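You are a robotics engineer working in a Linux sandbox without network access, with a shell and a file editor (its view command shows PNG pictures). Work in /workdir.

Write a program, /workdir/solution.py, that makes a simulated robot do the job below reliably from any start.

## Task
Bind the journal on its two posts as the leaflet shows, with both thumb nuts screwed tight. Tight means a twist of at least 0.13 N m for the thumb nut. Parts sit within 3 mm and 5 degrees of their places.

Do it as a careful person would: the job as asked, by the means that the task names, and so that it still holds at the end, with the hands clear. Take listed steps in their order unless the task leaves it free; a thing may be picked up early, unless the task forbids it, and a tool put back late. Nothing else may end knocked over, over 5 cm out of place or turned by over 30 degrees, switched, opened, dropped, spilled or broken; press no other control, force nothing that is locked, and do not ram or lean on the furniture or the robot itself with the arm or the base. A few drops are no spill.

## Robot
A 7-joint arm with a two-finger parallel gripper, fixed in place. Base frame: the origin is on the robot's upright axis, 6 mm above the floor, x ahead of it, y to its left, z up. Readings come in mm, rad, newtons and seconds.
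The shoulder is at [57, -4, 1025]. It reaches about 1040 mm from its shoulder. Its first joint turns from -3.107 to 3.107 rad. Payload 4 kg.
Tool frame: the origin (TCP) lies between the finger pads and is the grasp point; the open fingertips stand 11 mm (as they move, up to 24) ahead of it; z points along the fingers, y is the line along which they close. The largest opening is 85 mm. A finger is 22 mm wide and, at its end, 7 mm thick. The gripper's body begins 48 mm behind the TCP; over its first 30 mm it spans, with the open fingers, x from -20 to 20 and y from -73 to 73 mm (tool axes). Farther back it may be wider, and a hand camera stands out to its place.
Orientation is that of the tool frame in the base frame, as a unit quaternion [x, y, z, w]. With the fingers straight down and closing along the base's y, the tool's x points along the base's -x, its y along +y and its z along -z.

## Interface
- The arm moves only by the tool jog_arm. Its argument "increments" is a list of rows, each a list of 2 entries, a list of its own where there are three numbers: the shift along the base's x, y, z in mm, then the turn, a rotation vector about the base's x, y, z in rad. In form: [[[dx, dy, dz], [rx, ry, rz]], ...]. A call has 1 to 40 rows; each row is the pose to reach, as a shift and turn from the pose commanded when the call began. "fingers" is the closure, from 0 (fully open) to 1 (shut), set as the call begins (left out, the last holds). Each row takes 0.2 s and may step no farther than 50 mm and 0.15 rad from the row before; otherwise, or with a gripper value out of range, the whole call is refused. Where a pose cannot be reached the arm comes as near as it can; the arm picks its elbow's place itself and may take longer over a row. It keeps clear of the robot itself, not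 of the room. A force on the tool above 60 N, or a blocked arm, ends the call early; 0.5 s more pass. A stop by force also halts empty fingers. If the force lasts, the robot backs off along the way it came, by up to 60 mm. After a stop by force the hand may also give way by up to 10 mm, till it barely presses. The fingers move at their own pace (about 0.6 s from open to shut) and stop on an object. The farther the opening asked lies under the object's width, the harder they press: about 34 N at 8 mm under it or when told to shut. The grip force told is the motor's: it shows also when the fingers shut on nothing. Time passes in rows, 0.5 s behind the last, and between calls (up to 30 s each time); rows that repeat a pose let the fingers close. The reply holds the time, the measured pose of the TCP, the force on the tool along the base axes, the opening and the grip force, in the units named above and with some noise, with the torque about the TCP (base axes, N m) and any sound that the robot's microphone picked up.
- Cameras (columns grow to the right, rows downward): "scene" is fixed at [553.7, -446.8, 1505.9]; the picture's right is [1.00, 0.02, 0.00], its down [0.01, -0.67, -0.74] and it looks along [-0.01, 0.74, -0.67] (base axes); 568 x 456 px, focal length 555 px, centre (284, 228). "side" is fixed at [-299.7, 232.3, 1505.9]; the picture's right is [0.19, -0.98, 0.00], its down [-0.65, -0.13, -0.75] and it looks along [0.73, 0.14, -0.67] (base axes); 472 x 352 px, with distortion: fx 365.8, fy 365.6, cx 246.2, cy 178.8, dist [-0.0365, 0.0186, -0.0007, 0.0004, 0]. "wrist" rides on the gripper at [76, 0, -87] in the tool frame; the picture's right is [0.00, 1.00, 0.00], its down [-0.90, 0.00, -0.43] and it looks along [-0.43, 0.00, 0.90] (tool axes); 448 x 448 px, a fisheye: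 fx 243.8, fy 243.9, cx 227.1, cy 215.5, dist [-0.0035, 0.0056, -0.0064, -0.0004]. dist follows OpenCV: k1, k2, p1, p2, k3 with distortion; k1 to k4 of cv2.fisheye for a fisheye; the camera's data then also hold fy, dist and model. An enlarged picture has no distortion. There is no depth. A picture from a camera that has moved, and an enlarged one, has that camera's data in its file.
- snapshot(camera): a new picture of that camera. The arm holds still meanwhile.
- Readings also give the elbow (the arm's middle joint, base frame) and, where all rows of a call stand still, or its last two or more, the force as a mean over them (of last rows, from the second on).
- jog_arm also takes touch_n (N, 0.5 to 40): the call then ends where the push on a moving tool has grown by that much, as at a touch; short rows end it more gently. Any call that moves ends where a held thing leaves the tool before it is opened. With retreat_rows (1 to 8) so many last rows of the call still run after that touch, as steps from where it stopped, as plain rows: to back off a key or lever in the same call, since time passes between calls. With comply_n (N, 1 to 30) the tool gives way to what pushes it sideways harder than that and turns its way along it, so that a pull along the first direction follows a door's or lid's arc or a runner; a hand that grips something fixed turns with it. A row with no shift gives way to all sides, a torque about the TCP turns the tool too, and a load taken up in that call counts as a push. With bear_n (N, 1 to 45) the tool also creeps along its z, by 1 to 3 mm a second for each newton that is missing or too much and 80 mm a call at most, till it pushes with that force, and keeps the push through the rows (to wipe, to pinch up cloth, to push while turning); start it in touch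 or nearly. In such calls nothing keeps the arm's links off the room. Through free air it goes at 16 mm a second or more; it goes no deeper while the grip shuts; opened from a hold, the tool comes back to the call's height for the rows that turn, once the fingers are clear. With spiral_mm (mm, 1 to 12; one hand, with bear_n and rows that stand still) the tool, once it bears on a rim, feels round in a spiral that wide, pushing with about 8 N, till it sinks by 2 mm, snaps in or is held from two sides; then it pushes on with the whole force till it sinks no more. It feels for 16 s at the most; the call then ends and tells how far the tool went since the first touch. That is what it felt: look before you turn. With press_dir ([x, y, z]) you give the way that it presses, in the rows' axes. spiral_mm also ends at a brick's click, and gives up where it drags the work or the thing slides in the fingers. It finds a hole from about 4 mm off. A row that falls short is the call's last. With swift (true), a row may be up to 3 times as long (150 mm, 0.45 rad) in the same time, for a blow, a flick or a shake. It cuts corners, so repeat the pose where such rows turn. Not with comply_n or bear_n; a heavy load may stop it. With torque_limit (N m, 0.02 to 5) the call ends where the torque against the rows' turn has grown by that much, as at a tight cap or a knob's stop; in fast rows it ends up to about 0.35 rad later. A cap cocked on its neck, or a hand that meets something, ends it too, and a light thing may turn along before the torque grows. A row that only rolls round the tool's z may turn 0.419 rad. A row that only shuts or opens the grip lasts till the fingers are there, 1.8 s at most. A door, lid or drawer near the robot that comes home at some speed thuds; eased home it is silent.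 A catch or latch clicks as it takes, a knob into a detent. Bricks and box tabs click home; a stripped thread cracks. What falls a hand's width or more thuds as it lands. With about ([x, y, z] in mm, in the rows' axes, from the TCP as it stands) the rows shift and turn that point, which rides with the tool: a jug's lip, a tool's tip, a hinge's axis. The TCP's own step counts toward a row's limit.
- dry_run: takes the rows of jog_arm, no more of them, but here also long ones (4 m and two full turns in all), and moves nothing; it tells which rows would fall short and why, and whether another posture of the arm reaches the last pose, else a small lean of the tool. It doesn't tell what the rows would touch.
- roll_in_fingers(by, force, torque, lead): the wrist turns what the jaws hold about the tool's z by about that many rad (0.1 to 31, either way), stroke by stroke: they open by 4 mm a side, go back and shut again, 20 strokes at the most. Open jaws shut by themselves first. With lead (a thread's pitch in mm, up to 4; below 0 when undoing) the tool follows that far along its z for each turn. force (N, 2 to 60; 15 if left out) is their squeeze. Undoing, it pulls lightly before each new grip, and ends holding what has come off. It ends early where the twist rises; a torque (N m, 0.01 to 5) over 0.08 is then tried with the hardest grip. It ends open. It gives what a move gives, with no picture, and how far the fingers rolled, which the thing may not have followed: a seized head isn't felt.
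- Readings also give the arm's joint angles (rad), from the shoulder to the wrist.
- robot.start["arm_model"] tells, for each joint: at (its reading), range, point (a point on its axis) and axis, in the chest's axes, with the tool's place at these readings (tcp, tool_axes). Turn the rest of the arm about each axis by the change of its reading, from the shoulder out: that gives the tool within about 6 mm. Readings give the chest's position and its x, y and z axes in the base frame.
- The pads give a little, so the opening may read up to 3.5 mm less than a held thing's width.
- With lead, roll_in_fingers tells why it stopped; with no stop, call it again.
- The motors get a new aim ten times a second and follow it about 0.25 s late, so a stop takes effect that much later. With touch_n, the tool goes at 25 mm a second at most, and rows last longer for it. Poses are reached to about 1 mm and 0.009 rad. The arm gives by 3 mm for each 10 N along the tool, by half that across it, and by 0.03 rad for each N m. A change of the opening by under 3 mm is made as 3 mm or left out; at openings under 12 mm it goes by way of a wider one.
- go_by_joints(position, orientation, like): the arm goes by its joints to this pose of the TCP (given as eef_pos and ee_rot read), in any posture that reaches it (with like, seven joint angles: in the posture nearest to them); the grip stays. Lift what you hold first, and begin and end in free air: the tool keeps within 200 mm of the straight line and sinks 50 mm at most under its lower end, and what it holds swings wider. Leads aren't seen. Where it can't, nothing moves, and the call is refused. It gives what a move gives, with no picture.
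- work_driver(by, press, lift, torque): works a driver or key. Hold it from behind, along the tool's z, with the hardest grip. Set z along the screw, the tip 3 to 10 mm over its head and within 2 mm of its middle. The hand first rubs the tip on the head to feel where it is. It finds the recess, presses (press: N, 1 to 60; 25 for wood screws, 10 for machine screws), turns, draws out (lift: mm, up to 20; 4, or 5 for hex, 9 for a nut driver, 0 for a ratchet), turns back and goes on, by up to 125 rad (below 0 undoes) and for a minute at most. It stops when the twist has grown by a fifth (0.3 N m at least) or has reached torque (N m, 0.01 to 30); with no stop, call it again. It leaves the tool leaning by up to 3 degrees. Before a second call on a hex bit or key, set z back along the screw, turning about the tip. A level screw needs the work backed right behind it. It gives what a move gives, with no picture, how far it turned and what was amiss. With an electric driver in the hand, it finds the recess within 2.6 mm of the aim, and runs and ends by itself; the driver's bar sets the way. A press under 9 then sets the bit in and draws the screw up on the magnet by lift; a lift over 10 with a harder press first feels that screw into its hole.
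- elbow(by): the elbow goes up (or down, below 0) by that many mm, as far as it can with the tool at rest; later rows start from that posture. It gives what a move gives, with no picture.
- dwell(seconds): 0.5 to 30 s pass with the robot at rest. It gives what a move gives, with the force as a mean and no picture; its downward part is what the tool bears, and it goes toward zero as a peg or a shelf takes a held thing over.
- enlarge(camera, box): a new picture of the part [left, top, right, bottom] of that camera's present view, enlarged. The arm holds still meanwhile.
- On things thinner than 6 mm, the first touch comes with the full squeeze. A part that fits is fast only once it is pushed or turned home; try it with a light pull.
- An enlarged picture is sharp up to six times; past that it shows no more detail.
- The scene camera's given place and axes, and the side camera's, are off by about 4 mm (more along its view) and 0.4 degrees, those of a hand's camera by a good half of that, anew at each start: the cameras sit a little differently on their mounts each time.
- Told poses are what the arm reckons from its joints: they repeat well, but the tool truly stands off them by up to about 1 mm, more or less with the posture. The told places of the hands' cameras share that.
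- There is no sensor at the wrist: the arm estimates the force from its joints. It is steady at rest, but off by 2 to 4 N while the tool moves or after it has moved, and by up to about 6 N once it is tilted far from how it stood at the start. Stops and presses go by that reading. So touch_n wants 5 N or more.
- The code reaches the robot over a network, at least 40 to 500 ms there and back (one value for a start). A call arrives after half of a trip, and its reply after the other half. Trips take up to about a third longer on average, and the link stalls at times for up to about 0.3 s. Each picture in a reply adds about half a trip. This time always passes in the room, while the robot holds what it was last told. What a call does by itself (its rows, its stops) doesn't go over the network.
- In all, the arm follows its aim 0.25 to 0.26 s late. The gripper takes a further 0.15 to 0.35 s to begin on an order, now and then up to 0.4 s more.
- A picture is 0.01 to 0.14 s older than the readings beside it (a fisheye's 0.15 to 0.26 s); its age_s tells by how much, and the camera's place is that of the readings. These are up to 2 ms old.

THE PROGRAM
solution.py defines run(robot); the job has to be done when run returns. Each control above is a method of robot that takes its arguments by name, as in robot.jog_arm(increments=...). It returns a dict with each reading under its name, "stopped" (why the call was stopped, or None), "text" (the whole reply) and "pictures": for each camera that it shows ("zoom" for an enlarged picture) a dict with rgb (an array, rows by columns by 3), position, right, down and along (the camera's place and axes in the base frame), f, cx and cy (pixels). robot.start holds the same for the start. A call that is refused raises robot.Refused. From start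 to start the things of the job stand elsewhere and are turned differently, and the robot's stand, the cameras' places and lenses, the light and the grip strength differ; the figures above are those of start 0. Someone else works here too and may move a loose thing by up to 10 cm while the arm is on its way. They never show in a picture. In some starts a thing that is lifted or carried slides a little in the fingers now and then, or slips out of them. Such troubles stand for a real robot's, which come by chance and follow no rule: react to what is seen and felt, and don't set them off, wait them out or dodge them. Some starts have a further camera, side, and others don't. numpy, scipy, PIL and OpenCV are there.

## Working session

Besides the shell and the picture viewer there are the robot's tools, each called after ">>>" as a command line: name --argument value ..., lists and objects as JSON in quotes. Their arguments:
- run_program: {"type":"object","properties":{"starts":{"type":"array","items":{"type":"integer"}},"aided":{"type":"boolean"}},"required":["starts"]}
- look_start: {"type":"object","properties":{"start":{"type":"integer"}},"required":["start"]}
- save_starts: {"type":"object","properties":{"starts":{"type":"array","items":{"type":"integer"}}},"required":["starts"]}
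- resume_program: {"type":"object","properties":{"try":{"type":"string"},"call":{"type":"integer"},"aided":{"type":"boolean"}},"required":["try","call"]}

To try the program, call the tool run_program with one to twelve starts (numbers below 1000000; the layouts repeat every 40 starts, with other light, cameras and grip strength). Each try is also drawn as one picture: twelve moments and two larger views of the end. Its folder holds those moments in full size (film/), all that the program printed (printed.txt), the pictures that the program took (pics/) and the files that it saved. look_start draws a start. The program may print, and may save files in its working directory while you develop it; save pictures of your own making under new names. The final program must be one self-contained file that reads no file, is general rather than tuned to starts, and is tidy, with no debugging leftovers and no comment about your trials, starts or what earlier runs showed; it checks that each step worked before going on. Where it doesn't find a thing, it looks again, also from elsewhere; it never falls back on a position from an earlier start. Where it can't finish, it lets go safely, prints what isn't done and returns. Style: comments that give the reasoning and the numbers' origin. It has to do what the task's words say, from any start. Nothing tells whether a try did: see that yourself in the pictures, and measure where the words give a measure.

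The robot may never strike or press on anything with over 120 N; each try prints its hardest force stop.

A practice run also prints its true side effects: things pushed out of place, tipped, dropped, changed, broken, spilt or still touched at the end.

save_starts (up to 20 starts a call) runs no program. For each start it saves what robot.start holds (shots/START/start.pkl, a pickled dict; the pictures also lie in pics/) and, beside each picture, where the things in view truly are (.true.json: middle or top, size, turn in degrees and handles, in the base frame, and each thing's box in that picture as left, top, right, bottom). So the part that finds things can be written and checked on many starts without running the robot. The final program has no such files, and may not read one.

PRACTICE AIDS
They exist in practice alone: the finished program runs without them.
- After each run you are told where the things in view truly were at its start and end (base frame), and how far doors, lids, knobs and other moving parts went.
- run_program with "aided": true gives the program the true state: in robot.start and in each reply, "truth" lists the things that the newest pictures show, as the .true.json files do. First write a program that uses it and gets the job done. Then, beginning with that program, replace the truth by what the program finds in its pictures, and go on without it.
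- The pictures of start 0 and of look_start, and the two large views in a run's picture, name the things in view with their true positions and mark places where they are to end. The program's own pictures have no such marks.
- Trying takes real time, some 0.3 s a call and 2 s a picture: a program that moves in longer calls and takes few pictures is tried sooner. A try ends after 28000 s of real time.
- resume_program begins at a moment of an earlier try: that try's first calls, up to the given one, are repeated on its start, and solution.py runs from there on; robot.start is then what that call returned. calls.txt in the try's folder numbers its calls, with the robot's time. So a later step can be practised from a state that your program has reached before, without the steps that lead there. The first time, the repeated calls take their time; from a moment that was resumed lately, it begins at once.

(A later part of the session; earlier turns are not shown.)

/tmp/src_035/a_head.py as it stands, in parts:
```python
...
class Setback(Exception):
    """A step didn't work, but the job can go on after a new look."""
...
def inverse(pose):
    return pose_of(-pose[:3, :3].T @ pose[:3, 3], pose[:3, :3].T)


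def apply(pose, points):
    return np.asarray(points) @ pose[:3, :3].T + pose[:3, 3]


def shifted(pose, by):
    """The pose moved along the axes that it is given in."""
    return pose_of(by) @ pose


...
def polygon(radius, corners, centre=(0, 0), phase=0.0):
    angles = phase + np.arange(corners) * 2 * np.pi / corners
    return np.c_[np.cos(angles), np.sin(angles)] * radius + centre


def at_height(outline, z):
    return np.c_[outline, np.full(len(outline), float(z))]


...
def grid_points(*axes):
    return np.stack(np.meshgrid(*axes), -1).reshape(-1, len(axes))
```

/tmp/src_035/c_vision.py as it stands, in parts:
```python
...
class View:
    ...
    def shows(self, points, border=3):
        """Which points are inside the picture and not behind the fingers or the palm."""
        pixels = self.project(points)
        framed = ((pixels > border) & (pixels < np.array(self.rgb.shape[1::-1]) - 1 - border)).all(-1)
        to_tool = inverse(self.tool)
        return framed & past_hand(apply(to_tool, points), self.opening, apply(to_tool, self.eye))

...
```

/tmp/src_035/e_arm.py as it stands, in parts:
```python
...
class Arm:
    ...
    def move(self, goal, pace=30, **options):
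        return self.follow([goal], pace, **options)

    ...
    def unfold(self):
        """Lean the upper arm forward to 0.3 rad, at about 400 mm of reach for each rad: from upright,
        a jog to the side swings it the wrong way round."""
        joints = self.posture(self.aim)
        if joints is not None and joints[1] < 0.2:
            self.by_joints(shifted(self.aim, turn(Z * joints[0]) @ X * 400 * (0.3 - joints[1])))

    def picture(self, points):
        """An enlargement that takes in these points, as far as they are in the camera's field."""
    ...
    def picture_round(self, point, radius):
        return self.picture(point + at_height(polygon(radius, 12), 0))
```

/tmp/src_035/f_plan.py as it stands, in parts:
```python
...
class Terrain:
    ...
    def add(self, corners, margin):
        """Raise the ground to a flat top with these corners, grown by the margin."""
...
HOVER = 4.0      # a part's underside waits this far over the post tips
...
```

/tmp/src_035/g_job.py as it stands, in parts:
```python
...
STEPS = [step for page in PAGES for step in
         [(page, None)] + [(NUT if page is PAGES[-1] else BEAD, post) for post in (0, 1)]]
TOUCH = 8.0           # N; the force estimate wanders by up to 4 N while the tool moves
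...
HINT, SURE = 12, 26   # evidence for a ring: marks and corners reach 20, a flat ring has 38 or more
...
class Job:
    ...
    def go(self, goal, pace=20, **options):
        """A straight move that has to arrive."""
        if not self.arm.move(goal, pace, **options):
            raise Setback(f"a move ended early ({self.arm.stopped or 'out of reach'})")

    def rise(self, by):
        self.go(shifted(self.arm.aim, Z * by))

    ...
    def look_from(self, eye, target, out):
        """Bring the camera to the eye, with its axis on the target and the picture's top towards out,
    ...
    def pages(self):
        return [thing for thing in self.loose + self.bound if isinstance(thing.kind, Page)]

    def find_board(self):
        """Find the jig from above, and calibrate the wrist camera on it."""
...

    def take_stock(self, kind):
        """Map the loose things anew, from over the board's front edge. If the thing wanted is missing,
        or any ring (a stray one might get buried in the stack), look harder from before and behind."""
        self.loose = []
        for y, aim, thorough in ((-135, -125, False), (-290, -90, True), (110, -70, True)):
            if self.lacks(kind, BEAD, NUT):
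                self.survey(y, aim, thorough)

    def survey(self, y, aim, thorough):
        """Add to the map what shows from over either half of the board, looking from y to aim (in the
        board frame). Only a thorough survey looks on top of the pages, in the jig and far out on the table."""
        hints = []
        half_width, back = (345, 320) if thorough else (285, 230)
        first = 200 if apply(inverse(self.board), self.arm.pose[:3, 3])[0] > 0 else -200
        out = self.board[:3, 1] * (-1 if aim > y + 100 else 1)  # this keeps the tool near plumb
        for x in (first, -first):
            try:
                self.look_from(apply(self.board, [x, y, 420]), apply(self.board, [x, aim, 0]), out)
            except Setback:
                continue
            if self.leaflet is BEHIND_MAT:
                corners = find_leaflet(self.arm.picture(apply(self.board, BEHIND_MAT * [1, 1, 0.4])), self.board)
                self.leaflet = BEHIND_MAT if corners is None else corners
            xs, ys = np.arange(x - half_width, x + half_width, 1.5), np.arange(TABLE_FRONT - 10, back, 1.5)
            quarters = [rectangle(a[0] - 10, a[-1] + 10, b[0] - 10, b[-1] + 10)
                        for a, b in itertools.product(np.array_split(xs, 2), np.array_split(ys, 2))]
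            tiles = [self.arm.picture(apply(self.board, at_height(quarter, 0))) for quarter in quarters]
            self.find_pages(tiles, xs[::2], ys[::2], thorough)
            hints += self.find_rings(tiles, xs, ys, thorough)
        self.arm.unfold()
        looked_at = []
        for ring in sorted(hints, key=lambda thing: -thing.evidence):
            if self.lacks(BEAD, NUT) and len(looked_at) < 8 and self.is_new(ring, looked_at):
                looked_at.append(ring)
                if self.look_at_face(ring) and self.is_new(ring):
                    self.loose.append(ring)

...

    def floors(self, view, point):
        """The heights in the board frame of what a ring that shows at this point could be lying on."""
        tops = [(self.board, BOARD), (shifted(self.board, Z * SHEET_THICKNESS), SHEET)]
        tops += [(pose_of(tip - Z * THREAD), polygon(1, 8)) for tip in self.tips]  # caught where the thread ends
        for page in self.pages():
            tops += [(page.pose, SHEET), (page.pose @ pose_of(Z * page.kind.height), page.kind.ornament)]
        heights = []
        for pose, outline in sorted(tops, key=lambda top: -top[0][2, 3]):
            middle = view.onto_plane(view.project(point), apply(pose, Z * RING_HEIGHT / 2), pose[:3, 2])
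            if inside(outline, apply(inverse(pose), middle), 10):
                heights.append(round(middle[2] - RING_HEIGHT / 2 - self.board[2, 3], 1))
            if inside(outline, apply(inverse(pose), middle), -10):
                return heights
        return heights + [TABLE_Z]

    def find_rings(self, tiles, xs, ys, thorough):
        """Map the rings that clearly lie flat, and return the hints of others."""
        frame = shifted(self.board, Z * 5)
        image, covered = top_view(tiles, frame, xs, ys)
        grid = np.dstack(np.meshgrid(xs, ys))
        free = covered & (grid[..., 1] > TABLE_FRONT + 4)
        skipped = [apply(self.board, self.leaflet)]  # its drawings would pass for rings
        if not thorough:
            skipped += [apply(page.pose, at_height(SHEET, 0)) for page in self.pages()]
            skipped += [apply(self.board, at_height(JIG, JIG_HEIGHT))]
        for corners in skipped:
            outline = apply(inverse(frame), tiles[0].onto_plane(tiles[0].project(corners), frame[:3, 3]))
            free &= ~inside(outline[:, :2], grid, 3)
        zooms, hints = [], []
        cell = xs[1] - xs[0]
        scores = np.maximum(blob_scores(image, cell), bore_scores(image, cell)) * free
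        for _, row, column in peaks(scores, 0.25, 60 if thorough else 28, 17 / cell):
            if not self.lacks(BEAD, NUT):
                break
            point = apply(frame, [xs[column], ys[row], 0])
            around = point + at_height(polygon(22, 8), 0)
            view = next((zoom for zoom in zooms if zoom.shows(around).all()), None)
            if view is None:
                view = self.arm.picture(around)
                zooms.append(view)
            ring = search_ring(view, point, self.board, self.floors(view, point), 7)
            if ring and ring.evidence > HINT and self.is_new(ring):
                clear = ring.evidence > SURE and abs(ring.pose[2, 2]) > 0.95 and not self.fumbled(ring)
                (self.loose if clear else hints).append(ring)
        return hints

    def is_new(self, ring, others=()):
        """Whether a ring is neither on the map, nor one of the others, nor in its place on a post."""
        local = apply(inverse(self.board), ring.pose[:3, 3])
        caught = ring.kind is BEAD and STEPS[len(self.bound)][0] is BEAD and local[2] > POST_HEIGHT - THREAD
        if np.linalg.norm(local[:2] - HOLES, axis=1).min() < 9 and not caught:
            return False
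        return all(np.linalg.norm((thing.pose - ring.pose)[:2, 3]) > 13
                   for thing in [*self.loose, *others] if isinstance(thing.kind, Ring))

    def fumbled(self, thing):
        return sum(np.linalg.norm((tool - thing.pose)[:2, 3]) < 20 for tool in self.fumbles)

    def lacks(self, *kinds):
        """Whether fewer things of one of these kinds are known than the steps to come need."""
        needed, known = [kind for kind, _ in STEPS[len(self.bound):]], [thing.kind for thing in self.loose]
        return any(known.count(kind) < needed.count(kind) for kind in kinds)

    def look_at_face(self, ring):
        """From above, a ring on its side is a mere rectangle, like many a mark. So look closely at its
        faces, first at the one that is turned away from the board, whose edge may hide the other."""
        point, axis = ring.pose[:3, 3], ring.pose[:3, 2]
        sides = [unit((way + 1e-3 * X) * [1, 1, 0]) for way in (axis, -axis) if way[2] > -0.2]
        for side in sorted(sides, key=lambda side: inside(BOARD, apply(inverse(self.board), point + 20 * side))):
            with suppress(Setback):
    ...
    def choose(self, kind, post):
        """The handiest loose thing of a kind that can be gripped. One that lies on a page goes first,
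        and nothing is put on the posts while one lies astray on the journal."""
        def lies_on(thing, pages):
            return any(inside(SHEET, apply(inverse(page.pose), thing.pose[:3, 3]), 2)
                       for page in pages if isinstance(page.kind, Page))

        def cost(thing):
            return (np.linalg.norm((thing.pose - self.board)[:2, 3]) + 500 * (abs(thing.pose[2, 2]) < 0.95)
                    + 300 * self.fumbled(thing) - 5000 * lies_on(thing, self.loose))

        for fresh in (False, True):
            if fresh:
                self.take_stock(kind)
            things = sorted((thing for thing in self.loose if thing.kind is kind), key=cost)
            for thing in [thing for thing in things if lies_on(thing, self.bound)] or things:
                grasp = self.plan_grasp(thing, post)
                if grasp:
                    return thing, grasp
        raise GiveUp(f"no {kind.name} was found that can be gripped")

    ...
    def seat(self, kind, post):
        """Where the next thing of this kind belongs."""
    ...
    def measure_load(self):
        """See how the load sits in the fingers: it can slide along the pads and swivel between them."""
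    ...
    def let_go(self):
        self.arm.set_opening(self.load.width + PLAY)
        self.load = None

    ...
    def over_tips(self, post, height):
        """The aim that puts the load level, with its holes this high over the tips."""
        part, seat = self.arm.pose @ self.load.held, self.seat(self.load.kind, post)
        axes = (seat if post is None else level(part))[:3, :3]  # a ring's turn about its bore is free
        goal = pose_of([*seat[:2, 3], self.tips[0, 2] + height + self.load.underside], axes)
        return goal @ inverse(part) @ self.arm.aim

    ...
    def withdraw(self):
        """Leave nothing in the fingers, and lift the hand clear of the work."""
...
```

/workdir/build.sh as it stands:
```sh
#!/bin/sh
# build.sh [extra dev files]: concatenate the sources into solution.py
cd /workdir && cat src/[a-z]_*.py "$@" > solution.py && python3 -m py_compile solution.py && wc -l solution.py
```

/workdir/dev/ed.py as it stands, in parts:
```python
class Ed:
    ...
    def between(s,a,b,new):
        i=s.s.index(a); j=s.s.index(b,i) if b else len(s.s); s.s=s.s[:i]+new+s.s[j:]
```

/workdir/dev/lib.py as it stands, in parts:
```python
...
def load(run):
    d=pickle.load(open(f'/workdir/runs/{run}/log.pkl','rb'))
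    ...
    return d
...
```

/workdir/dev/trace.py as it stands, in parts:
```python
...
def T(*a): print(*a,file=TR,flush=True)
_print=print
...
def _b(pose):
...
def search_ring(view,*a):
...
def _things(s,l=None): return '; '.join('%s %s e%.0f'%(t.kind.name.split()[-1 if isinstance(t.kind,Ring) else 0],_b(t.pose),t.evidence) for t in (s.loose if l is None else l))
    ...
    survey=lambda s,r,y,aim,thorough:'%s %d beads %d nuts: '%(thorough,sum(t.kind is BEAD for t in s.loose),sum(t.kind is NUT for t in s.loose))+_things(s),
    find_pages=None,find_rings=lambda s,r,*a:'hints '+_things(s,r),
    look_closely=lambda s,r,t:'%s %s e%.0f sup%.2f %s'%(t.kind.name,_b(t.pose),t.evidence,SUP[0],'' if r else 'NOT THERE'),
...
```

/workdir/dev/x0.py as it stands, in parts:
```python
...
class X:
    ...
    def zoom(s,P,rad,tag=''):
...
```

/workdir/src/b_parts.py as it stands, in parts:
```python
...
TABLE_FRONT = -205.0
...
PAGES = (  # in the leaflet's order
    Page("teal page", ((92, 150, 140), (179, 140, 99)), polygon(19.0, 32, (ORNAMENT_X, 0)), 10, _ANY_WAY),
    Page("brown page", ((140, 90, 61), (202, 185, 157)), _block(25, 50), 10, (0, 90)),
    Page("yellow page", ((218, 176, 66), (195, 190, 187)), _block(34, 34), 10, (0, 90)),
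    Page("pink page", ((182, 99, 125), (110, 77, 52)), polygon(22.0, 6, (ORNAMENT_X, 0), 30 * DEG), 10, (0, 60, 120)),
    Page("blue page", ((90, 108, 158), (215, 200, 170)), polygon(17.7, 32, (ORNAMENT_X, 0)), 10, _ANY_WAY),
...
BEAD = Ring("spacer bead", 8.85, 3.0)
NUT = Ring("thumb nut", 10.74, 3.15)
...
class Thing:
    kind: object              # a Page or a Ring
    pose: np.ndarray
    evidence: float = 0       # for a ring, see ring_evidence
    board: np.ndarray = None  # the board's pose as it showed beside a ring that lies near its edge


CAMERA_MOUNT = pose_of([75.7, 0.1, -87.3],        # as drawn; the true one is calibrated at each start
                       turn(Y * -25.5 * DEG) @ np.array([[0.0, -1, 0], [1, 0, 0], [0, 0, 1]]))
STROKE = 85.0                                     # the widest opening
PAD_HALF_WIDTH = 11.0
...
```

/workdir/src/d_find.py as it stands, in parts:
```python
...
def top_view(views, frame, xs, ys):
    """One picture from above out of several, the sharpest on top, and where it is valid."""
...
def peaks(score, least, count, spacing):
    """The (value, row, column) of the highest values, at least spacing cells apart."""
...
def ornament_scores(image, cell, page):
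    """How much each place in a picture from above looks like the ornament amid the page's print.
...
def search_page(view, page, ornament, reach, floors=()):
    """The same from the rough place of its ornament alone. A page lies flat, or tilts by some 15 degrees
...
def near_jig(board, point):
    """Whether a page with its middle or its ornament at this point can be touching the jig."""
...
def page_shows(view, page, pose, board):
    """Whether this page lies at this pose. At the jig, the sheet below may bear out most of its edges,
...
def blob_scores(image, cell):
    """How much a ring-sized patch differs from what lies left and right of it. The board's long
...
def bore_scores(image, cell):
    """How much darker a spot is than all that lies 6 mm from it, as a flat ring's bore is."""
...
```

View /tmp/a.png

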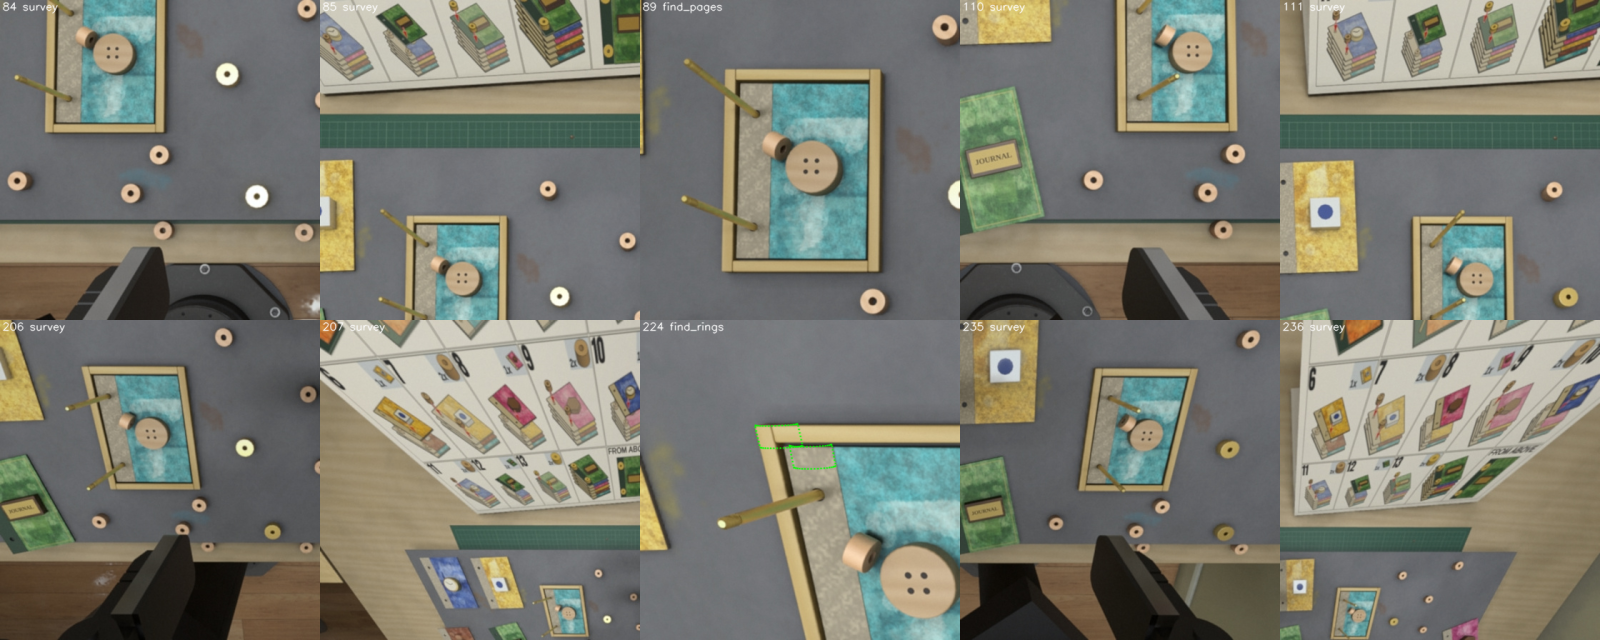

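```bash
cd /workdir; python3 - <<'E'
from dev.ed import Ed
with Ed('src/g_job.py') as e:
    e.between("    def take_stock(","    def survey(",'''    def take_stock(self):
        """Map the loose things anew, from over the board's front edge. If any is missing (a stray ring
        might get buried in the stack), look harder: at the journal, then at it all from before and behind."""
        self.loose = []
        self.survey(-135, -125, thorough=False)
        for side in (-110, 110):
            if self.bound and self.lacks(BEAD, NUT):
                self.search_journal(side)
        for y, aim in ((-290, -90), (110, -70)):
            if self.lacks(BEAD, NUT, *PAGES):
                self.survey(y, aim, thorough=True)

''')
    e.between("            hints += self.find_rings(tiles, xs, ys, thorough)","    def floors(",'''            hints += self.find_rings(self.ring_clues(tiles, xs, ys, thorough), 7)
        self.arm.unfold()
        self.follow_up(hints)

    def search_journal(self, side):
        """Amid a page's print, a ring on its side doesn't stand out, so every spot of the top is tried."""
        middle, across = np.array([*self.board[:2, 3], self.seat(BEAD, 0)[2, 3]]), self.board[:3, 1]
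        with suppress(Setback):
            self.look_from(middle + self.board[:3, :3] @ [side, -50, 300], middle - 60 * across, across)
            spots = at_height(grid_points(np.arange(-42, 43, 28), np.arange(-56, 57, 28)), 0)
            self.follow_up(self.find_rings(middle + spots @ self.board[:3, :3].T, 15))

    def find_pages(self, tiles, xs, ys, thorough):
        frame = shifted(self.board, Z * 13)  # the height of an ornament on the board
        image, covered = top_view(tiles, frame, xs, ys)
        covered &= (ys > TABLE_FRONT)[:, None]
        least, count = (0.15, 3) if thorough else (0.36, 2)  # a flat page scores about 0.6, clutter 0.3
        clues = [(score, page, apply(frame, [xs[column], ys[row], 0])) for page in PAGES if self.lacks(page)
                 for score, row, column in peaks(ornament_scores(image, xs[1] - xs[0], page) * covered, least, count, 14)]
        for _, page, ornament in sorted(clues, key=lambda clue: -clue[0]):
            if not self.lacks(page) or any(np.linalg.norm(apply(inverse(thing.pose), ornament)[:2]) < 40
                                           for thing in self.pages() if thing in self.loose):
                continue
            view = self.arm.picture_round(ornament, 125 if thorough else 105)
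            # A page that has slipped may lean on the stack, lie on it or hang on the posts, at any height.
            for heights in [(), (0, 25, 50, 75)] if near_jig(self.board, ornament) else [()]:
                pose = search_page(view, page, ornament, 12, [self.board[2, 3] + height for height in heights])
                if page_shows(view, page, pose, self.board):
                    self.loose.append(Thing(page, pose))
                    break

''')
    e.rep('''    def find_rings(self, tiles, xs, ys, thorough):
        """Map the rings that clearly lie flat, and return the hints of others."""
''','''    def ring_clues(self, tiles, xs, ys, thorough):
        """The points where something of a ring's size shows, the likeliest first."""
''')
    e.between("        zooms, hints = [], []\n        cell","    def fumbled(",'''        cell = xs[1] - xs[0]
        scores = np.maximum(blob_scores(image, cell), bore_scores(image, cell)) * free
        return [apply(frame, [xs[column], ys[row], 0])
                for _, row, column in peaks(scores, 0.25, 60 if thorough else 28, 17 / cell)]

    def find_rings(self, points, reach):
        """Map the rings that clearly lie flat within reach of these points, and return the hints of others."""
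        zooms, hints = [], []
        for point in points:
            if not self.lacks(BEAD, NUT):
                break
            around = point + at_height(polygon(reach + 15, 8), 0)
            view = next((zoom for zoom in zooms if zoom.shows(around).all()), None)
            if view is None:
                view = self.arm.picture(around)
                zooms.append(view)
            ring = search_ring(view, point, self.board, self.floors(view, point), reach)
            if ring and ring.evidence > HINT and self.is_new(ring):
                clear = ring.evidence > SURE and ring.flat and not self.fumbled(ring)
                (self.loose if clear else hints).append(ring)
        return hints

    def follow_up(self, hints):
        """Map the hinted rings that a close look bears out."""
        looked_at = []
        for ring in sorted(hints, key=lambda thing: -thing.evidence):
            if self.lacks(BEAD, NUT) and len(looked_at) < 6 and self.is_new(ring, looked_at):
                looked_at.append(ring)
                if self.look_at_face(ring) and self.is_new(ring):
                    self.loose.append(ring)

    def is_new(self, ring, others=()):
        """Whether a ring is neither on the map, nor one of the others, nor in its place on a post.
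        One that has fallen may lean on a post, though, and a bead may be caught where the thread ends."""
        astray = (ring.pose[2, 3] > self.seat(BEAD, 0)[2, 3] + 3
                  and (not ring.flat or ring.kind is STEPS[len(self.bound)][0] is BEAD))
        if np.linalg.norm((self.tips - ring.pose[:3, 3])[:, :2], axis=1).min() < 9 and not astray:
            return False
        return all(np.linalg.norm((thing.pose - ring.pose)[:2, 3]) > 13
                   for thing in [*self.loose, *others] if isinstance(thing.kind, Ring))

''')
    e.rep("500 * (abs(thing.pose[2, 2]) < 0.95)","500 * (not thing.flat)")
    e.rep("                self.take_stock(kind)\n","                self.take_stock()\n")
    e.rep("        self.take_stock(kind)\n","        self.take_stock()\n")
with Ed('src/b_parts.py') as e:
    e.rep("that lies near its edge\n","that lies near its edge\n\n    @property\n    def flat(self):\n        return abs(self.pose[2, 2]) > 0.95\n")
with Ed('dev/trace.py') as e:
    e.rep("    find_pages=None,","    search_journal=lambda s,r,side:_things(s,s.loose[-1:]),find_pages=None,")
E
cat dev/mkresume.py; cat dev/e10.py; ./build.sh dev/trace.py && python3 dev/mock.py 2>&1 | tail -5
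```

```text
# hook that goes on with the job from a moment of an earlier try: RUN N_BOUND [N_STEPS]
import sys,pickle,numpy as np
run,n=sys.argv[1],int(sys.argv[2]); m=int(sys.argv[3]) if len(sys.argv)>3 else 18
d=pickle.load(open(f'/workdir/runs/{run}/log.pkl','rb'))
open('/workdir/dev/e9.py','w').write(f'''
MAXTIME=5000
def _run(robot):
    robot.start['pictures']=robot.snapshot(camera='wrist')['pictures']
    job=Job(robot); JOB[0]=job
    job.set_board(np.array({d['B'].tolist()})); job.arm.correction=np.array({d['correction'].tolist()})
    for k,p in STEPS[:{n}]: job.bound.append(Thing(k,job.seat(k,p)))
    try:
        job.arm.set_opening(45); job.rise(60)
        for k,p in STEPS[{n}:{n+m}]: job.add(k,p)
    except GiveUp as r: _print('gave up',r)
    job.withdraw()
''')


# ---- experiment: let a page go beside or over the posts, as a slip would, and go on
import random as _rnd
MAXTIME=1500; MAXSET=12
_lu=Job.line_up; DROPS=[]
def line_up(s,post):
    if post is None and len(DROPS)<3:
        r=_rnd.Random(int(s.board[0,3]*7)+len(DROPS)); DROPS.append(1)
        a,d=r.uniform(0,6.28),r.uniform(5,90)
        s.measure_load(); s.go(shifted(s.over_tips(post,HOVER+4),[d*np.cos(a),d*np.sin(a),0]),15)
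        T('DROP at',_b(s.arm.pose@s.load.held)); s.let_go(); raise Setback('dev drop')
    return _lu(s,post)
Job.line_up=line_up
def _run(robot):
    job=Job(robot)
    try:
        job.find_board()
        k=PAGES[int(job.board[1,3])%6]; rest=list(STEPS); rest.remove((k,None)); STEPS[:]=[(k,None)]+rest
        job.add(k,None)
    except GiveUp as r: _print('gave up',r)
    job.withdraw()
1970 solution.py
The journal is bound and both nuts are tight.
1036.6000000000004 [('teal', 6), ('brown', 19), ('yellow', 32), ('pink', 45), ('blue', 58), ('front', 71), ('spacer', 37), ('spacer', 37), ('spacer', 50), ('spacer', 24), ('spacer', 50), ('spacer', 11), ('spacer', 63), ('spacer', 11), ('spacer', 24), ('spacer', 63), ('thumb', 76), ('thumb', 76)]
```

```bash
cd /workdir; cat > dev/e16.py <<'E'


# ---- experiment: any page first, then beads let go over it as a slip would
import random as _rnd
MAXTIME=1500; MAXSET=12
_lu=Job.line_up; DROPS=[]
def line_up(s,post):
    if post is not None and len(DROPS)<2*(post+1):
        r=_rnd.Random(int(s.board[0,3]*7)+len(DROPS)); DROPS.append(1)
        s.measure_load(); goal=s.over_tips(post,HOVER+2)
        s.go(shifted(goal,s.board[:3,:3]@[r.uniform(5,70),r.uniform(-10,70)*(1-2*post),0]),15)
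        s.arm.move(shifted(s.arm.aim,-Z*r.uniform(0,35)),8,touch_n=TOUCH)
        T('DROP at',_b(s.arm.pose@s.load.held)); s.let_go(); s.rise(40); raise Setback('dev drop')
    return _lu(s,post)
Job.line_up=line_up
def _run(robot):
    job=Job(robot)
    try:
        job.find_board()
        k=PAGES[int(job.board[1,3])%6]; rest=list(STEPS); rest.remove((k,None)); STEPS[:]=[(k,None)]+[(BEAD,0),(BEAD,1)]+[s for s in rest if s[0] is not BEAD]+[(BEAD,0)]*8
        for k,p in STEPS[:3]: job.add(k,p)
    except GiveUp as r: _print('gave up',r)
    job.withdraw()
E
./build.sh dev/trace.py dev/e16.py
```

```text
1993 solution.py
```

>>> run_program --starts '[104,135,141,143,146,150]'

```text
start 104: the program ran to its end; ended at 735 s after 482 calls; force stops 0; side effects: none; picture: runs/036_start104/film.png
truly, at the start (base frame, mm): teal journal page middle [706.0, 178.0, 760.0], turned 72.0 degrees; spacer bead middle [433.0, 237.0, 758.0], turned -28.0 degrees; spacer bead middle [428.0, 191.0, 758.0], turned -149.0 degrees; brown journal page middle [53.0, 475.0, 760.0], turned -55.0 degrees; spacer bead middle [492.0, 163.0, 758.0], turned -142.0 degrees; spacer bead middle [585.0, 234.0, 758.0], turned 111.0 degrees; yellow journal page middle [284.0, 499.0, 760.0], turned -38.0 degrees; spacer bead middle [271.0, 247.0, 758.0], turned -120.0 degrees; spacer bead middle [341.0, 171.0, 758.0], turned -178.0 degrees; pink journal page middle [564.0, 59.0, 760.0], turned 67.0 degrees; spacer bead middle [487.0, 269.0, 758.0], turned 167.0 degrees; spacer bead middle [480.0, 202.0, 758.0], turned -24.0 degrees; blue journal page middle [184.0, 582.0, 760.0], turned -39.0 degrees; spacer bead middle [519.0, 242.0, 758.0], turned -117.0 degrees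; spacer bead middle [513.0, 345.0, 758.0], turned 140.0 degrees; front cover middle [156.0, 380.0, 759.0], turned -37.0 degrees
truly, at the end (base frame, mm): teal journal page middle [706.0, 178.0, 760.0], turned 72.0 degrees; spacer bead middle [528.0, 198.0, 758.0], turned -72.0 degrees; spacer bead middle [428.0, 191.0, 758.0], turned -149.0 degrees; brown journal page middle [365.0, 330.0, 763.0], turned -40.0 degrees; spacer bead middle [492.0, 163.0, 758.0], turned -142.0 degrees; spacer bead middle [585.0, 234.0, 758.0], turned 111.0 degrees; yellow journal page middle [284.0, 499.0, 760.0], turned -38.0 degrees; spacer bead middle [311.0, 321.0, 764.0], turned -142.0 degrees; spacer bead middle [341.0, 171.0, 758.0], turned -178.0 degrees; pink journal page middle [564.0, 59.0, 760.0], turned 67.0 degrees; spacer bead middle [365.0, 385.0, 764.0], turned -161.0 degrees; spacer bead middle [480.0, 202.0, 758.0], turned -24.0 degrees; blue journal page middle [184.0, 582.0, 760.0], turned -39.0 degrees; spacer bead middle [519.0, 242.0, 758.0], turned -117.0 degrees; spacer bead middle [513.0, 345.0, 758.0], turned 140.0 degrees; front cover middle [156.0, 380.0, 759.0], turned -37.0 degrees
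Part 2: dev drop.
Part 2: dev drop.
Part 3: dev drop.
Part 3: dev drop.

start 135: the program ran to its end; ended at 860 s after 574 calls; force stops 0; side effects: none; picture: runs/036_start135/film.png
truly, at the start (base frame, mm): teal journal page middle [742.0, 206.0, 760.0], turned -81.0 degrees; spacer bead middle [274.0, 316.0, 758.0], turned 6.0 degrees; spacer bead middle [393.0, 246.0, 758.0], turned -76.0 degrees; brown journal page middle [74.0, 501.0, 760.0], turned -39.0 degrees; spacer bead middle [348.0, 236.0, 758.0], turned 16.0 degrees; spacer bead middle [593.0, 260.0, 758.0], turned -76.0 degrees; yellow journal page middle [338.0, 524.0, 760.0], turned -39.0 degrees; spacer bead middle [680.0, 294.0, 758.0], turned -162.0 degrees; spacer bead middle [448.0, 97.0, 740.0], turned 141.0 degrees; pink journal page middle [623.0, 57.0, 760.0], turned -14.0 degrees; spacer bead middle [518.0, 312.0, 758.0], turned 139.0 degrees; spacer bead middle [343.0, 191.0, 740.0], turned -121.0 degrees; blue journal page middle [240.0, 610.0, 760.0], turned -40.0 degrees; spacer bead middle [547.0, 181.0, 758.0], turned -165.0 degrees; spacer bead middle [564.0, 365.0, 758.0], turned 139.0 degrees; front cover middle [206.0, 399.0, 759.0], turned -28.0 degrees
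truly, at the end (base frame, mm): teal journal page middle [742.0, 206.0, 760.0], turned -81.0 degrees; spacer bead middle [274.0, 316.0, 758.0], turned 6.0 degrees; spacer bead middle [360.0, 347.0, 764.0], turned 36.0 degrees; brown journal page middle [74.0, 501.0, 760.0], turned -39.0 degrees; spacer bead middle [348.0, 236.0, 758.0], turned 16.0 degrees; spacer bead middle [593.0, 260.0, 758.0], turned -76.0 degrees; yellow journal page middle [338.0, 524.0, 760.0], turned -39.0 degrees; spacer bead middle [680.0, 294.0, 758.0], turned -162.0 degrees; spacer bead middle [448.0, 97.0, 740.0], turned 141.0 degrees; pink journal page middle [623.0, 57.0, 760.0], turned -14.0 degrees; spacer bead middle [415.0, 410.0, 764.0], turned 146.0 degrees; spacer bead middle [343.0, 191.0, 740.0], turned -121.0 degrees; blue journal page middle [240.0, 610.0, 760.0], turned -40.0 degrees; spacer bead middle [547.0, 181.0, 758.0], turned -165.0 degrees; spacer bead middle [564.0, 365.0, 758.0], turned 139.0 degrees; front cover middle [414.0, 355.0, 762.0], turned -41.0 degrees
Part 1: the hand met something on its way down to the front cover.
Part 2: dev drop.
Part 2: dev drop.
Part 3: dev drop.
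Part 3: dev drop.

start 141: the program ran to its end; ended at 679 s after 533 calls; force stops 0; side effects: none; picture: runs/036_start141/film.png
truly, at the start (base frame, mm): teal journal page middle [717.0, 240.0, 762.0], turned -35.0 degrees; spacer bead middle [520.0, 205.0, 760.0], turned 135.0 degrees; spacer bead middle [418.0, 200.0, 760.0], turned -25.0 degrees; brown journal page middle [121.0, 569.0, 762.0], turned -46.0 degrees; spacer bead middle [241.0, 392.0, 760.0], turned -136.0 degrees; spacer bead middle [323.0, 273.0, 760.0], turned 117.0 degrees; yellow journal page middle [321.0, 590.0, 762.0], turned -42.0 degrees; spacer bead middle [473.0, 178.0, 760.0], turned 164.0 degrees; spacer bead middle [453.0, 278.0, 760.0], turned -76.0 degrees; pink journal page middle [602.0, 74.0, 760.0], turned 71.0 degrees; spacer bead middle [510.0, 604.0, 742.0], turned -180.0 degrees; spacer bead middle [473.0, 237.0, 760.0], turned 36.0 degrees; blue journal page middle [227.0, 680.0, 762.0], turned -43.0 degrees; spacer bead middle [506.0, 265.0, 760.0], turned -148.0 degrees; spacer bead middle [539.0, 420.0, 760.0], turned 136.0 degrees; front cover middle [215.0, 479.0, 761.0], turned -46.0 degrees
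truly, at the end (base frame, mm): teal journal page middle [717.0, 240.0, 762.0], turned -35.0 degrees; spacer bead middle [520.0, 205.0, 760.0], turned 135.0 degrees; spacer bead middle [418.0, 200.0, 760.0], turned -25.0 degrees; brown journal page middle [121.0, 569.0, 762.0], turned -46.0 degrees; spacer bead middle [241.0, 392.0, 760.0], turned -136.0 degrees; spacer bead middle [323.0, 273.0, 760.0], turned 117.0 degrees; yellow journal page middle [321.0, 590.0, 762.0], turned -42.0 degrees; spacer bead middle [473.0, 178.0, 760.0], turned 164.0 degrees; spacer bead middle [394.0, 472.0, 766.0], turned -58.0 degrees; pink journal page middle [390.0, 416.0, 765.0], turned -44.0 degrees; spacer bead middle [510.0, 604.0, 742.0], turned -180.0 degrees; spacer bead middle [473.0, 237.0, 760.0], turned 36.0 degrees; blue journal page middle [227.0, 680.0, 762.0], turned -43.0 degrees; spacer bead middle [506.0, 265.0, 760.0], turned -148.0 degrees; spacer bead middle [336.0, 410.0, 766.0], turned 128.0 degrees; front cover middle [215.0, 479.0, 761.0], turned -46.0 degrees
Part 2: dev drop.
Part 2: dev drop.
Part 3: dev drop.
Part 3: dev drop.

start 143: the program ran to its end; ended at 516 s after 486 calls; force stops 0; side effects: none; picture: runs/036_start143/film.png
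truly, at the start (base frame, mm): teal journal page middle [700.0, 190.0, 768.0], turned -72.0 degrees; spacer bead middle [326.0, 270.0, 766.0], turned -111.0 degrees; spacer bead middle [432.0, 154.0, 766.0], turned 73.0 degrees; brown journal page middle [79.0, 609.0, 767.0], turned 119.0 degrees; spacer bead middle [371.0, 199.0, 766.0], turned -79.0 degrees; spacer bead middle [240.0, 321.0, 766.0], turned 155.0 degrees; yellow journal page middle [339.0, 560.0, 768.0], turned -45.0 degrees; spacer bead middle [315.0, 326.0, 766.0], turned -95.0 degrees; spacer bead middle [479.0, 146.0, 766.0], turned -136.0 degrees; pink journal page middle [549.0, 113.0, 768.0], turned -50.0 degrees; spacer bead middle [501.0, 300.0, 766.0], turned 111.0 degrees; spacer bead middle [452.0, 247.0, 766.0], turned 151.0 degrees; blue journal page middle [250.0, 655.0, 768.0], turned -46.0 degrees; spacer bead middle [563.0, 276.0, 766.0], turned -16.0 degrees; spacer bead middle [548.0, 379.0, 766.0], turned 133.0 degrees; front cover middle [177.0, 478.0, 767.0], turned -77.0 degrees
truly, at the end (base frame, mm): teal journal page middle [700.0, 190.0, 768.0], turned -72.0 degrees; spacer bead middle [326.0, 270.0, 766.0], turned -111.0 degrees; spacer bead middle [432.0, 154.0, 766.0], turned 73.0 degrees; brown journal page middle [79.0, 609.0, 767.0], turned 119.0 degrees; spacer bead middle [371.0, 199.0, 766.0], turned -79.0 degrees; spacer bead middle [240.0, 321.0, 766.0], turned 155.0 degrees; yellow journal page middle [339.0, 561.0, 768.0], turned -45.0 degrees; spacer bead middle [345.0, 383.0, 772.0], turned -44.0 degrees; spacer bead middle [479.0, 146.0, 766.0], turned -136.0 degrees; pink journal page middle [549.0, 113.0, 768.0], turned -50.0 degrees; spacer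 bead middle [406.0, 441.0, 772.0], turned 149.0 degrees; spacer bead middle [452.0, 247.0, 766.0], turned 151.0 degrees; blue journal page middle [250.0, 655.0, 768.0], turned -46.0 degrees; spacer bead middle [563.0, 276.0, 766.0], turned -16.0 degrees; spacer bead middle [548.0, 379.0, 766.0], turned 133.0 degrees; front cover middle [399.0, 386.0, 770.0], turned -47.0 degrees
Part 2: dev drop.
Part 2: dev drop.
Part 3: dev drop.
Part 3: dev drop.

start 146: the program ran to its end; ended at 910 s after 607 calls; force stops 0; side effects: none; picture: runs/036_start146/film.png
truly, at the start (base frame, mm): teal journal page middle [787.0, 225.0, 763.0], turned -39.0 degrees; spacer bead middle [473.0, 232.0, 762.0], turned 66.0 degrees; spacer bead middle [456.0, 189.0, 744.0], turned 168.0 degrees; brown journal page middle [160.0, 494.0, 763.0], turned 48.0 degrees; spacer bead middle [641.0, 280.0, 762.0], turned -135.0 degrees; spacer bead middle [352.0, 284.0, 744.0], turned -112.0 degrees; yellow journal page middle [437.0, 539.0, 763.0], turned -40.0 degrees; spacer bead middle [404.0, 296.0, 762.0], turned -147.0 degrees; spacer bead middle [460.0, 267.0, 762.0], turned -44.0 degrees; pink journal page middle [729.0, 44.0, 763.0], turned -169.0 degrees; spacer bead middle [623.0, 336.0, 762.0], turned 110.0 degrees; spacer bead middle [670.0, 170.0, 762.0], turned -117.0 degrees; blue journal page middle [340.0, 626.0, 763.0], turned -41.0 degrees; spacer bead middle [617.0, 223.0, 762.0], turned 29.0 degrees; spacer bead middle [660.0, 376.0, 762.0], turned 138.0 degrees; front cover middle [317.0, 380.0, 763.0], turned -57.0 degrees
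truly, at the end (base frame, mm): teal journal page middle [787.0, 225.0, 763.0], turned -39.0 degrees; spacer bead middle [397.0, 389.0, 763.0], turned 62.0 degrees; spacer bead middle [456.0, 189.0, 744.0], turned 168.0 degrees; brown journal page middle [512.0, 368.0, 766.0], turned -42.0 degrees; spacer bead middle [641.0, 280.0, 762.0], turned -135.0 degrees; spacer bead middle [352.0, 284.0, 744.0], turned -112.0 degrees; yellow journal page middle [437.0, 539.0, 763.0], turned -40.0 degrees; spacer bead middle [458.0, 361.0, 768.0], turned -144.0 degrees; spacer bead middle [514.0, 422.0, 768.0], turned 82.0 degrees; pink journal page middle [729.0, 44.0, 763.0], turned -169.0 degrees; spacer bead middle [517.0, 223.0, 762.0], turned 174.0 degrees; spacer bead middle [670.0, 170.0, 762.0], turned -117.0 degrees; blue journal page middle [340.0, 626.0, 763.0], turned -41.0 degrees; spacer bead middle [617.0, 223.0, 762.0], turned 29.0 degrees; spacer bead middle [660.0, 376.0, 762.0], turned 138.0 degrees; front cover middle [317.0, 380.0, 763.0], turned -57.0 degrees
Part 2: dev drop.
Part 2: there is no room to grip the spacer bead.
Part 2: dev drop.
Part 2: the spacer bead can't be threaded in this grip.
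Part 2: a move ended early (stopped in row 11: the held thing left the tool; the commanded pose is now the measured one).
Part 3: dev drop.
Part 3: dev drop.

start 150: the program ran to its end; ended at 508 s after 498 calls; force stops 0; side effects: none; picture: runs/036_start150/film.png
truly, at the start (base frame, mm): teal journal page middle [839.0, 11.0, 771.0], turned -73.0 degrees; spacer bead middle [488.0, -3.0, 755.0], turned 157.0 degrees; spacer bead middle [479.0, 86.0, 769.0], turned 115.0 degrees; brown journal page middle [229.0, 426.0, 771.0], turned 36.0 degrees; spacer bead middle [568.0, 48.0, 769.0], turned -144.0 degrees; spacer bead middle [444.0, 151.0, 769.0], turned -16.0 degrees; yellow journal page middle [483.0, 417.0, 771.0], turned -48.0 degrees; spacer bead middle [566.0, 4.0, 769.0], turned -90.0 degrees; spacer bead middle [639.0, 90.0, 769.0], turned 75.0 degrees; pink journal page middle [667.0, -42.0, 771.0], turned -53.0 degrees; spacer bead middle [593.0, 143.0, 769.0], turned -111.0 degrees; spacer bead middle [408.0, 231.0, 769.0], turned -12.0 degrees; blue journal page middle [400.0, 517.0, 771.0], turned -49.0 degrees; spacer bead middle [606.0, 24.0, 769.0], turned 111.0 degrees; spacer bead middle [681.0, 224.0, 769.0], turned 130.0 degrees; front cover middle [365.0, 318.0, 770.0], turned -52.0 degrees
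truly, at the end (base frame, mm): teal journal page middle [839.0, 11.0, 771.0], turned -73.0 degrees; spacer bead middle [488.0, -3.0, 755.0], turned 157.0 degrees; spacer bead middle [479.0, 86.0, 769.0], turned 115.0 degrees; brown journal page middle [229.0, 426.0, 771.0], turned 36.0 degrees; spacer bead middle [568.0, 48.0, 769.0], turned -144.0 degrees; spacer bead middle [541.0, 292.0, 775.0], turned -94.0 degrees; yellow journal page middle [483.0, 417.0, 771.0], turned -48.0 degrees; spacer bead middle [566.0, 4.0, 769.0], turned -90.0 degrees; spacer bead middle [639.0, 90.0, 769.0], turned 75.0 degrees; pink journal page middle [532.0, 238.0, 774.0], turned -50.0 degrees; spacer bead middle [476.0, 238.0, 775.0], turned -92.0 degrees; spacer bead middle [408.0, 231.0, 769.0], turned -12.0 degrees; blue journal page middle [400.0, 517.0, 771.0], turned -49.0 degrees; spacer bead middle [606.0, 24.0, 769.0], turned 111.0 degrees; spacer bead middle [681.0, 224.0, 769.0], turned 130.0 degrees; front cover middle [365.0, 318.0, 770.0], turned -52.0 degrees
Part 2: dev drop.
Part 2: dev drop.
Part 3: dev drop.
Part 3: dev drop.
```

```bash
cd /workdir; for s in 104 135 141 143 146 150; do echo == $s; grep -h "^take_stock\|^search_journal\|^survey.* True\|^wall" runs/036_start$s/trace.txt | cut -c1-100; done
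```

```text
== 104
take_stock[c45 v34 6.1s] 10 beads 2 nuts 6 pages
search_journal[c139 v95 4.7s] bead [  8.4 -38.3  11.2] y90 t1.6 e44
take_stock[c139 v95 23.5s] 10 beads 2 nuts 6 pages
search_journal[c247 v166 27.9s] bead [ 30.7 -11.8  14.9] y3 t89.9 e48
take_stock[c247 v166 49.8s] 10 beads 2 nuts 6 pages
search_journal[c356 v235 14.5s] bead [48.4  2.4 13. ] y-150 t13.7 e53
take_stock[c356 v235 35.1s] 9 beads 2 nuts 6 pages
search_journal[c436 v293 11.1s] bead [-25.    3.1  11. ] y-0 t0.1 e51
take_stock[c436 v293 32.0s] 9 beads 2 nuts 6 pages
wall 1017 s
== 135
take_stock[c44 v33 5.7s] 10 beads 2 nuts 6 pages
take_stock[c86 v61 5.7s] 10 beads 2 nuts 6 pages
search_journal[c196 v135 9.5s] bead [  5.6 -31.7  11. ] y-0 t0.1 e57
take_stock[c196 v135 31.7s] 10 beads 2 nuts 6 pages
search_journal[c310 v216 24.5s] bead [15.1 69.7 11. ] y-0 t0.2 e51
take_stock[c310 v216 54.6s] 10 beads 2 nuts 6 pages
search_journal[c430 v295 10.2s] bead [ 16.9 -13.5  20. ] y-0 t0.1 e61
take_stock[c430 v295 40.2s] 9 beads 2 nuts 6 pages
search_journal[c531 v365 4.9s] bead [-29.7 -22.6  11. ] y-0 t0.1 e60
take_stock[c531 v365 36.5s] 9 beads 2 nuts 6 pages
wall 1182 s
== 141
take_stock[c73 v59 18.9s] 10 beads 2 nuts 6 pages
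search_journal[c198 v142 28.9s] bead [ 37.4 -54.6  14.9] y-58 t90.0 e41
take_stock[c198 v142 47.8s] 10 beads 2 nuts 6 pages
search_journal[c296 v205 4.8s] bead [ 36.4 -44.9  11. ] y-0 t0.1 e61
take_stock[c296 v205 25.1s] 10 beads 2 nuts 6 pages
search_journal[c404 v275 9.8s] bead [-29.8  15.8  11. ] y-0 t0.0 e63
take_stock[c404 v275 30.8s] 9 beads 2 nuts 6 pages
search_journal[c506 v346 15.5s] bead [-13.4  40.9  11. ] y-0 t0.1 e63
take_stock[c506 v346 36.9s] 9 beads 2 nuts 6 pages
wall 969 s
== 143
take_stock[c45 v34 6.2s] 10 beads 2 nuts 6 pages
search_journal[c149 v104 10.8s] bead [-25.8  11.2  11. ] y0 t0.1 e64
take_stock[c149 v104 29.0s] 10 beads 2 nuts 6 pages
search_journal[c254 v175 24.4s] bead [ 6.9 46.8 11. ] y-0 t0.2 e64
take_stock[c254 v175 42.4s] 10 beads 2 nuts 6 pages
search_journal[c362 v247 15.5s] bead [-23.4  30.6  11.2] y-0 t1.2 e60
take_stock[c362 v247 33.1s] 9 beads 2 nuts 6 pages
search_journal[c447 v308 8.7s] bead [-28.6   5.9  11. ] y0 t0.2 e63
take_stock[c447 v308 28.9s] 9 beads 2 nuts 6 pages
wall 825 s
== 146
take_stock[c43 v32 6.0s] 10 beads 2 nuts 6 pages
take_stock[c124 v79 10.5s] 10 beads 2 nuts 6 pages
take_stock[c197 v132 17.4s] 10 beads 2 nuts 6 pages
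search_journal[c275 v186 1.7s] bead [-22.5 -53.2  11. ] y-0 t0.0 e62
take_stock[c275 v186 20.2s] 10 beads 2 nuts 6 pages
take_stock[c350 v239 18.4s] 10 beads 2 nuts 6 pages
search_journal[c452 v308 10.5s] bead [-18.8   0.3  11. ] y-0 t0.1 e63
take_stock[c452 v308 29.3s] 9 beads 2 nuts 6 pages
search_journal[c547 v379 23.3s] bead [-43.7   0.8  14.9] y1 t89.9 e40
take_stock[c547 v379 39.9s] 9 beads 2 nuts 6 pages
wall 1153 s
== 150
take_stock[c69 v56 17.9s] 10 beads 2 nuts 6 pages
search_journal[c171 v122 4.5s] bead [-25.2 -30.1  11. ] y-0 t0.0 e61
take_stock[c171 v122 22.5s] 10 beads 2 nuts 6 pages
search_journal[c259 v184 12.5s] bead [15.8 -8.5 21. ] y-0 t0.0 e52
take_stock[c259 v184 31.1s] 10 beads 2 nuts 6 pages
search_journal[c371 v261 19.9s] bead [ 2.4 51.6 11. ] y-0 t0.2 e63
take_stock[c371 v261 37.6s] 9 beads 2 nuts 6 pages
search_journal[c463 v326 17.0s] bead [-1.  29.2 11. ] y-0 t0.1 e59
take_stock[c463 v326 35.9s] 9 beads 2 nuts 6 pages
wall 824 s
```

```bash
cd /workdir; cat > dev/e17.py <<'E'


# ---- experiment: the whole job, with the nuts let go near the tips as a slip would
import random as _rnd
MAXTIME=3600; MAXSET=30
_lu=Job.line_up; DROPS=[]
def line_up(s,post):
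    n=len(s.bound); r=_rnd.Random(int(s.board[0,3]*7)*100+n+20*len(DROPS))
    if n>15 and DROPS.count(n)<2:
        DROPS.append(n)
        a,d=r.uniform(0,6.28),r.uniform(1,9)
        s.measure_load(); s.go(shifted(s.over_tips(post,HOVER),[d*np.cos(a),d*np.sin(a),0]),15)
        T('DROP at',_b(s.arm.pose@s.load.held)); s.let_go(); raise Setback('dev drop')
    return _lu(s,post)
Job.line_up=line_up
E
cat dev/e15.py; ./build.sh dev/trace.py dev/e17.py dev/e15.py
```

```text
# ---- experiment: try both nuts again at the end
_wd=Job.withdraw
def withdraw(s):
    if len(s.bound)==18:
        for post in (0,1):
            s.bound.pop()
        for post in (0,1):
            pose=s.inspect(NUT,post)
            g=[shifted(s.nut_grip(pose,yaw*DEG),Z*22) for yaw in range(0,360,30)]
            s.arm.set_opening(2*NUT.radius+PLAY); s.travel(min(g,key=s.arm.strain))
            s.go(s.nut_grip(s.find_on_posts(NUT,post),yaw_and_lean(s.arm.aim[:3,:3])[0]),8,touch_n=8)
            r=s.arm.robot.roll_in_fingers(by=3,lead=0.8,torque=0.16); s.arm.read(r); s.arm.aim=s.arm.pose.copy()
            _print('recheck',r.get('fingers rolled'),r.get('strokes'),r['stopped']); s.rise(40)
    _wd(s)
Job.withdraw=withdraw
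2002 solution.py
```

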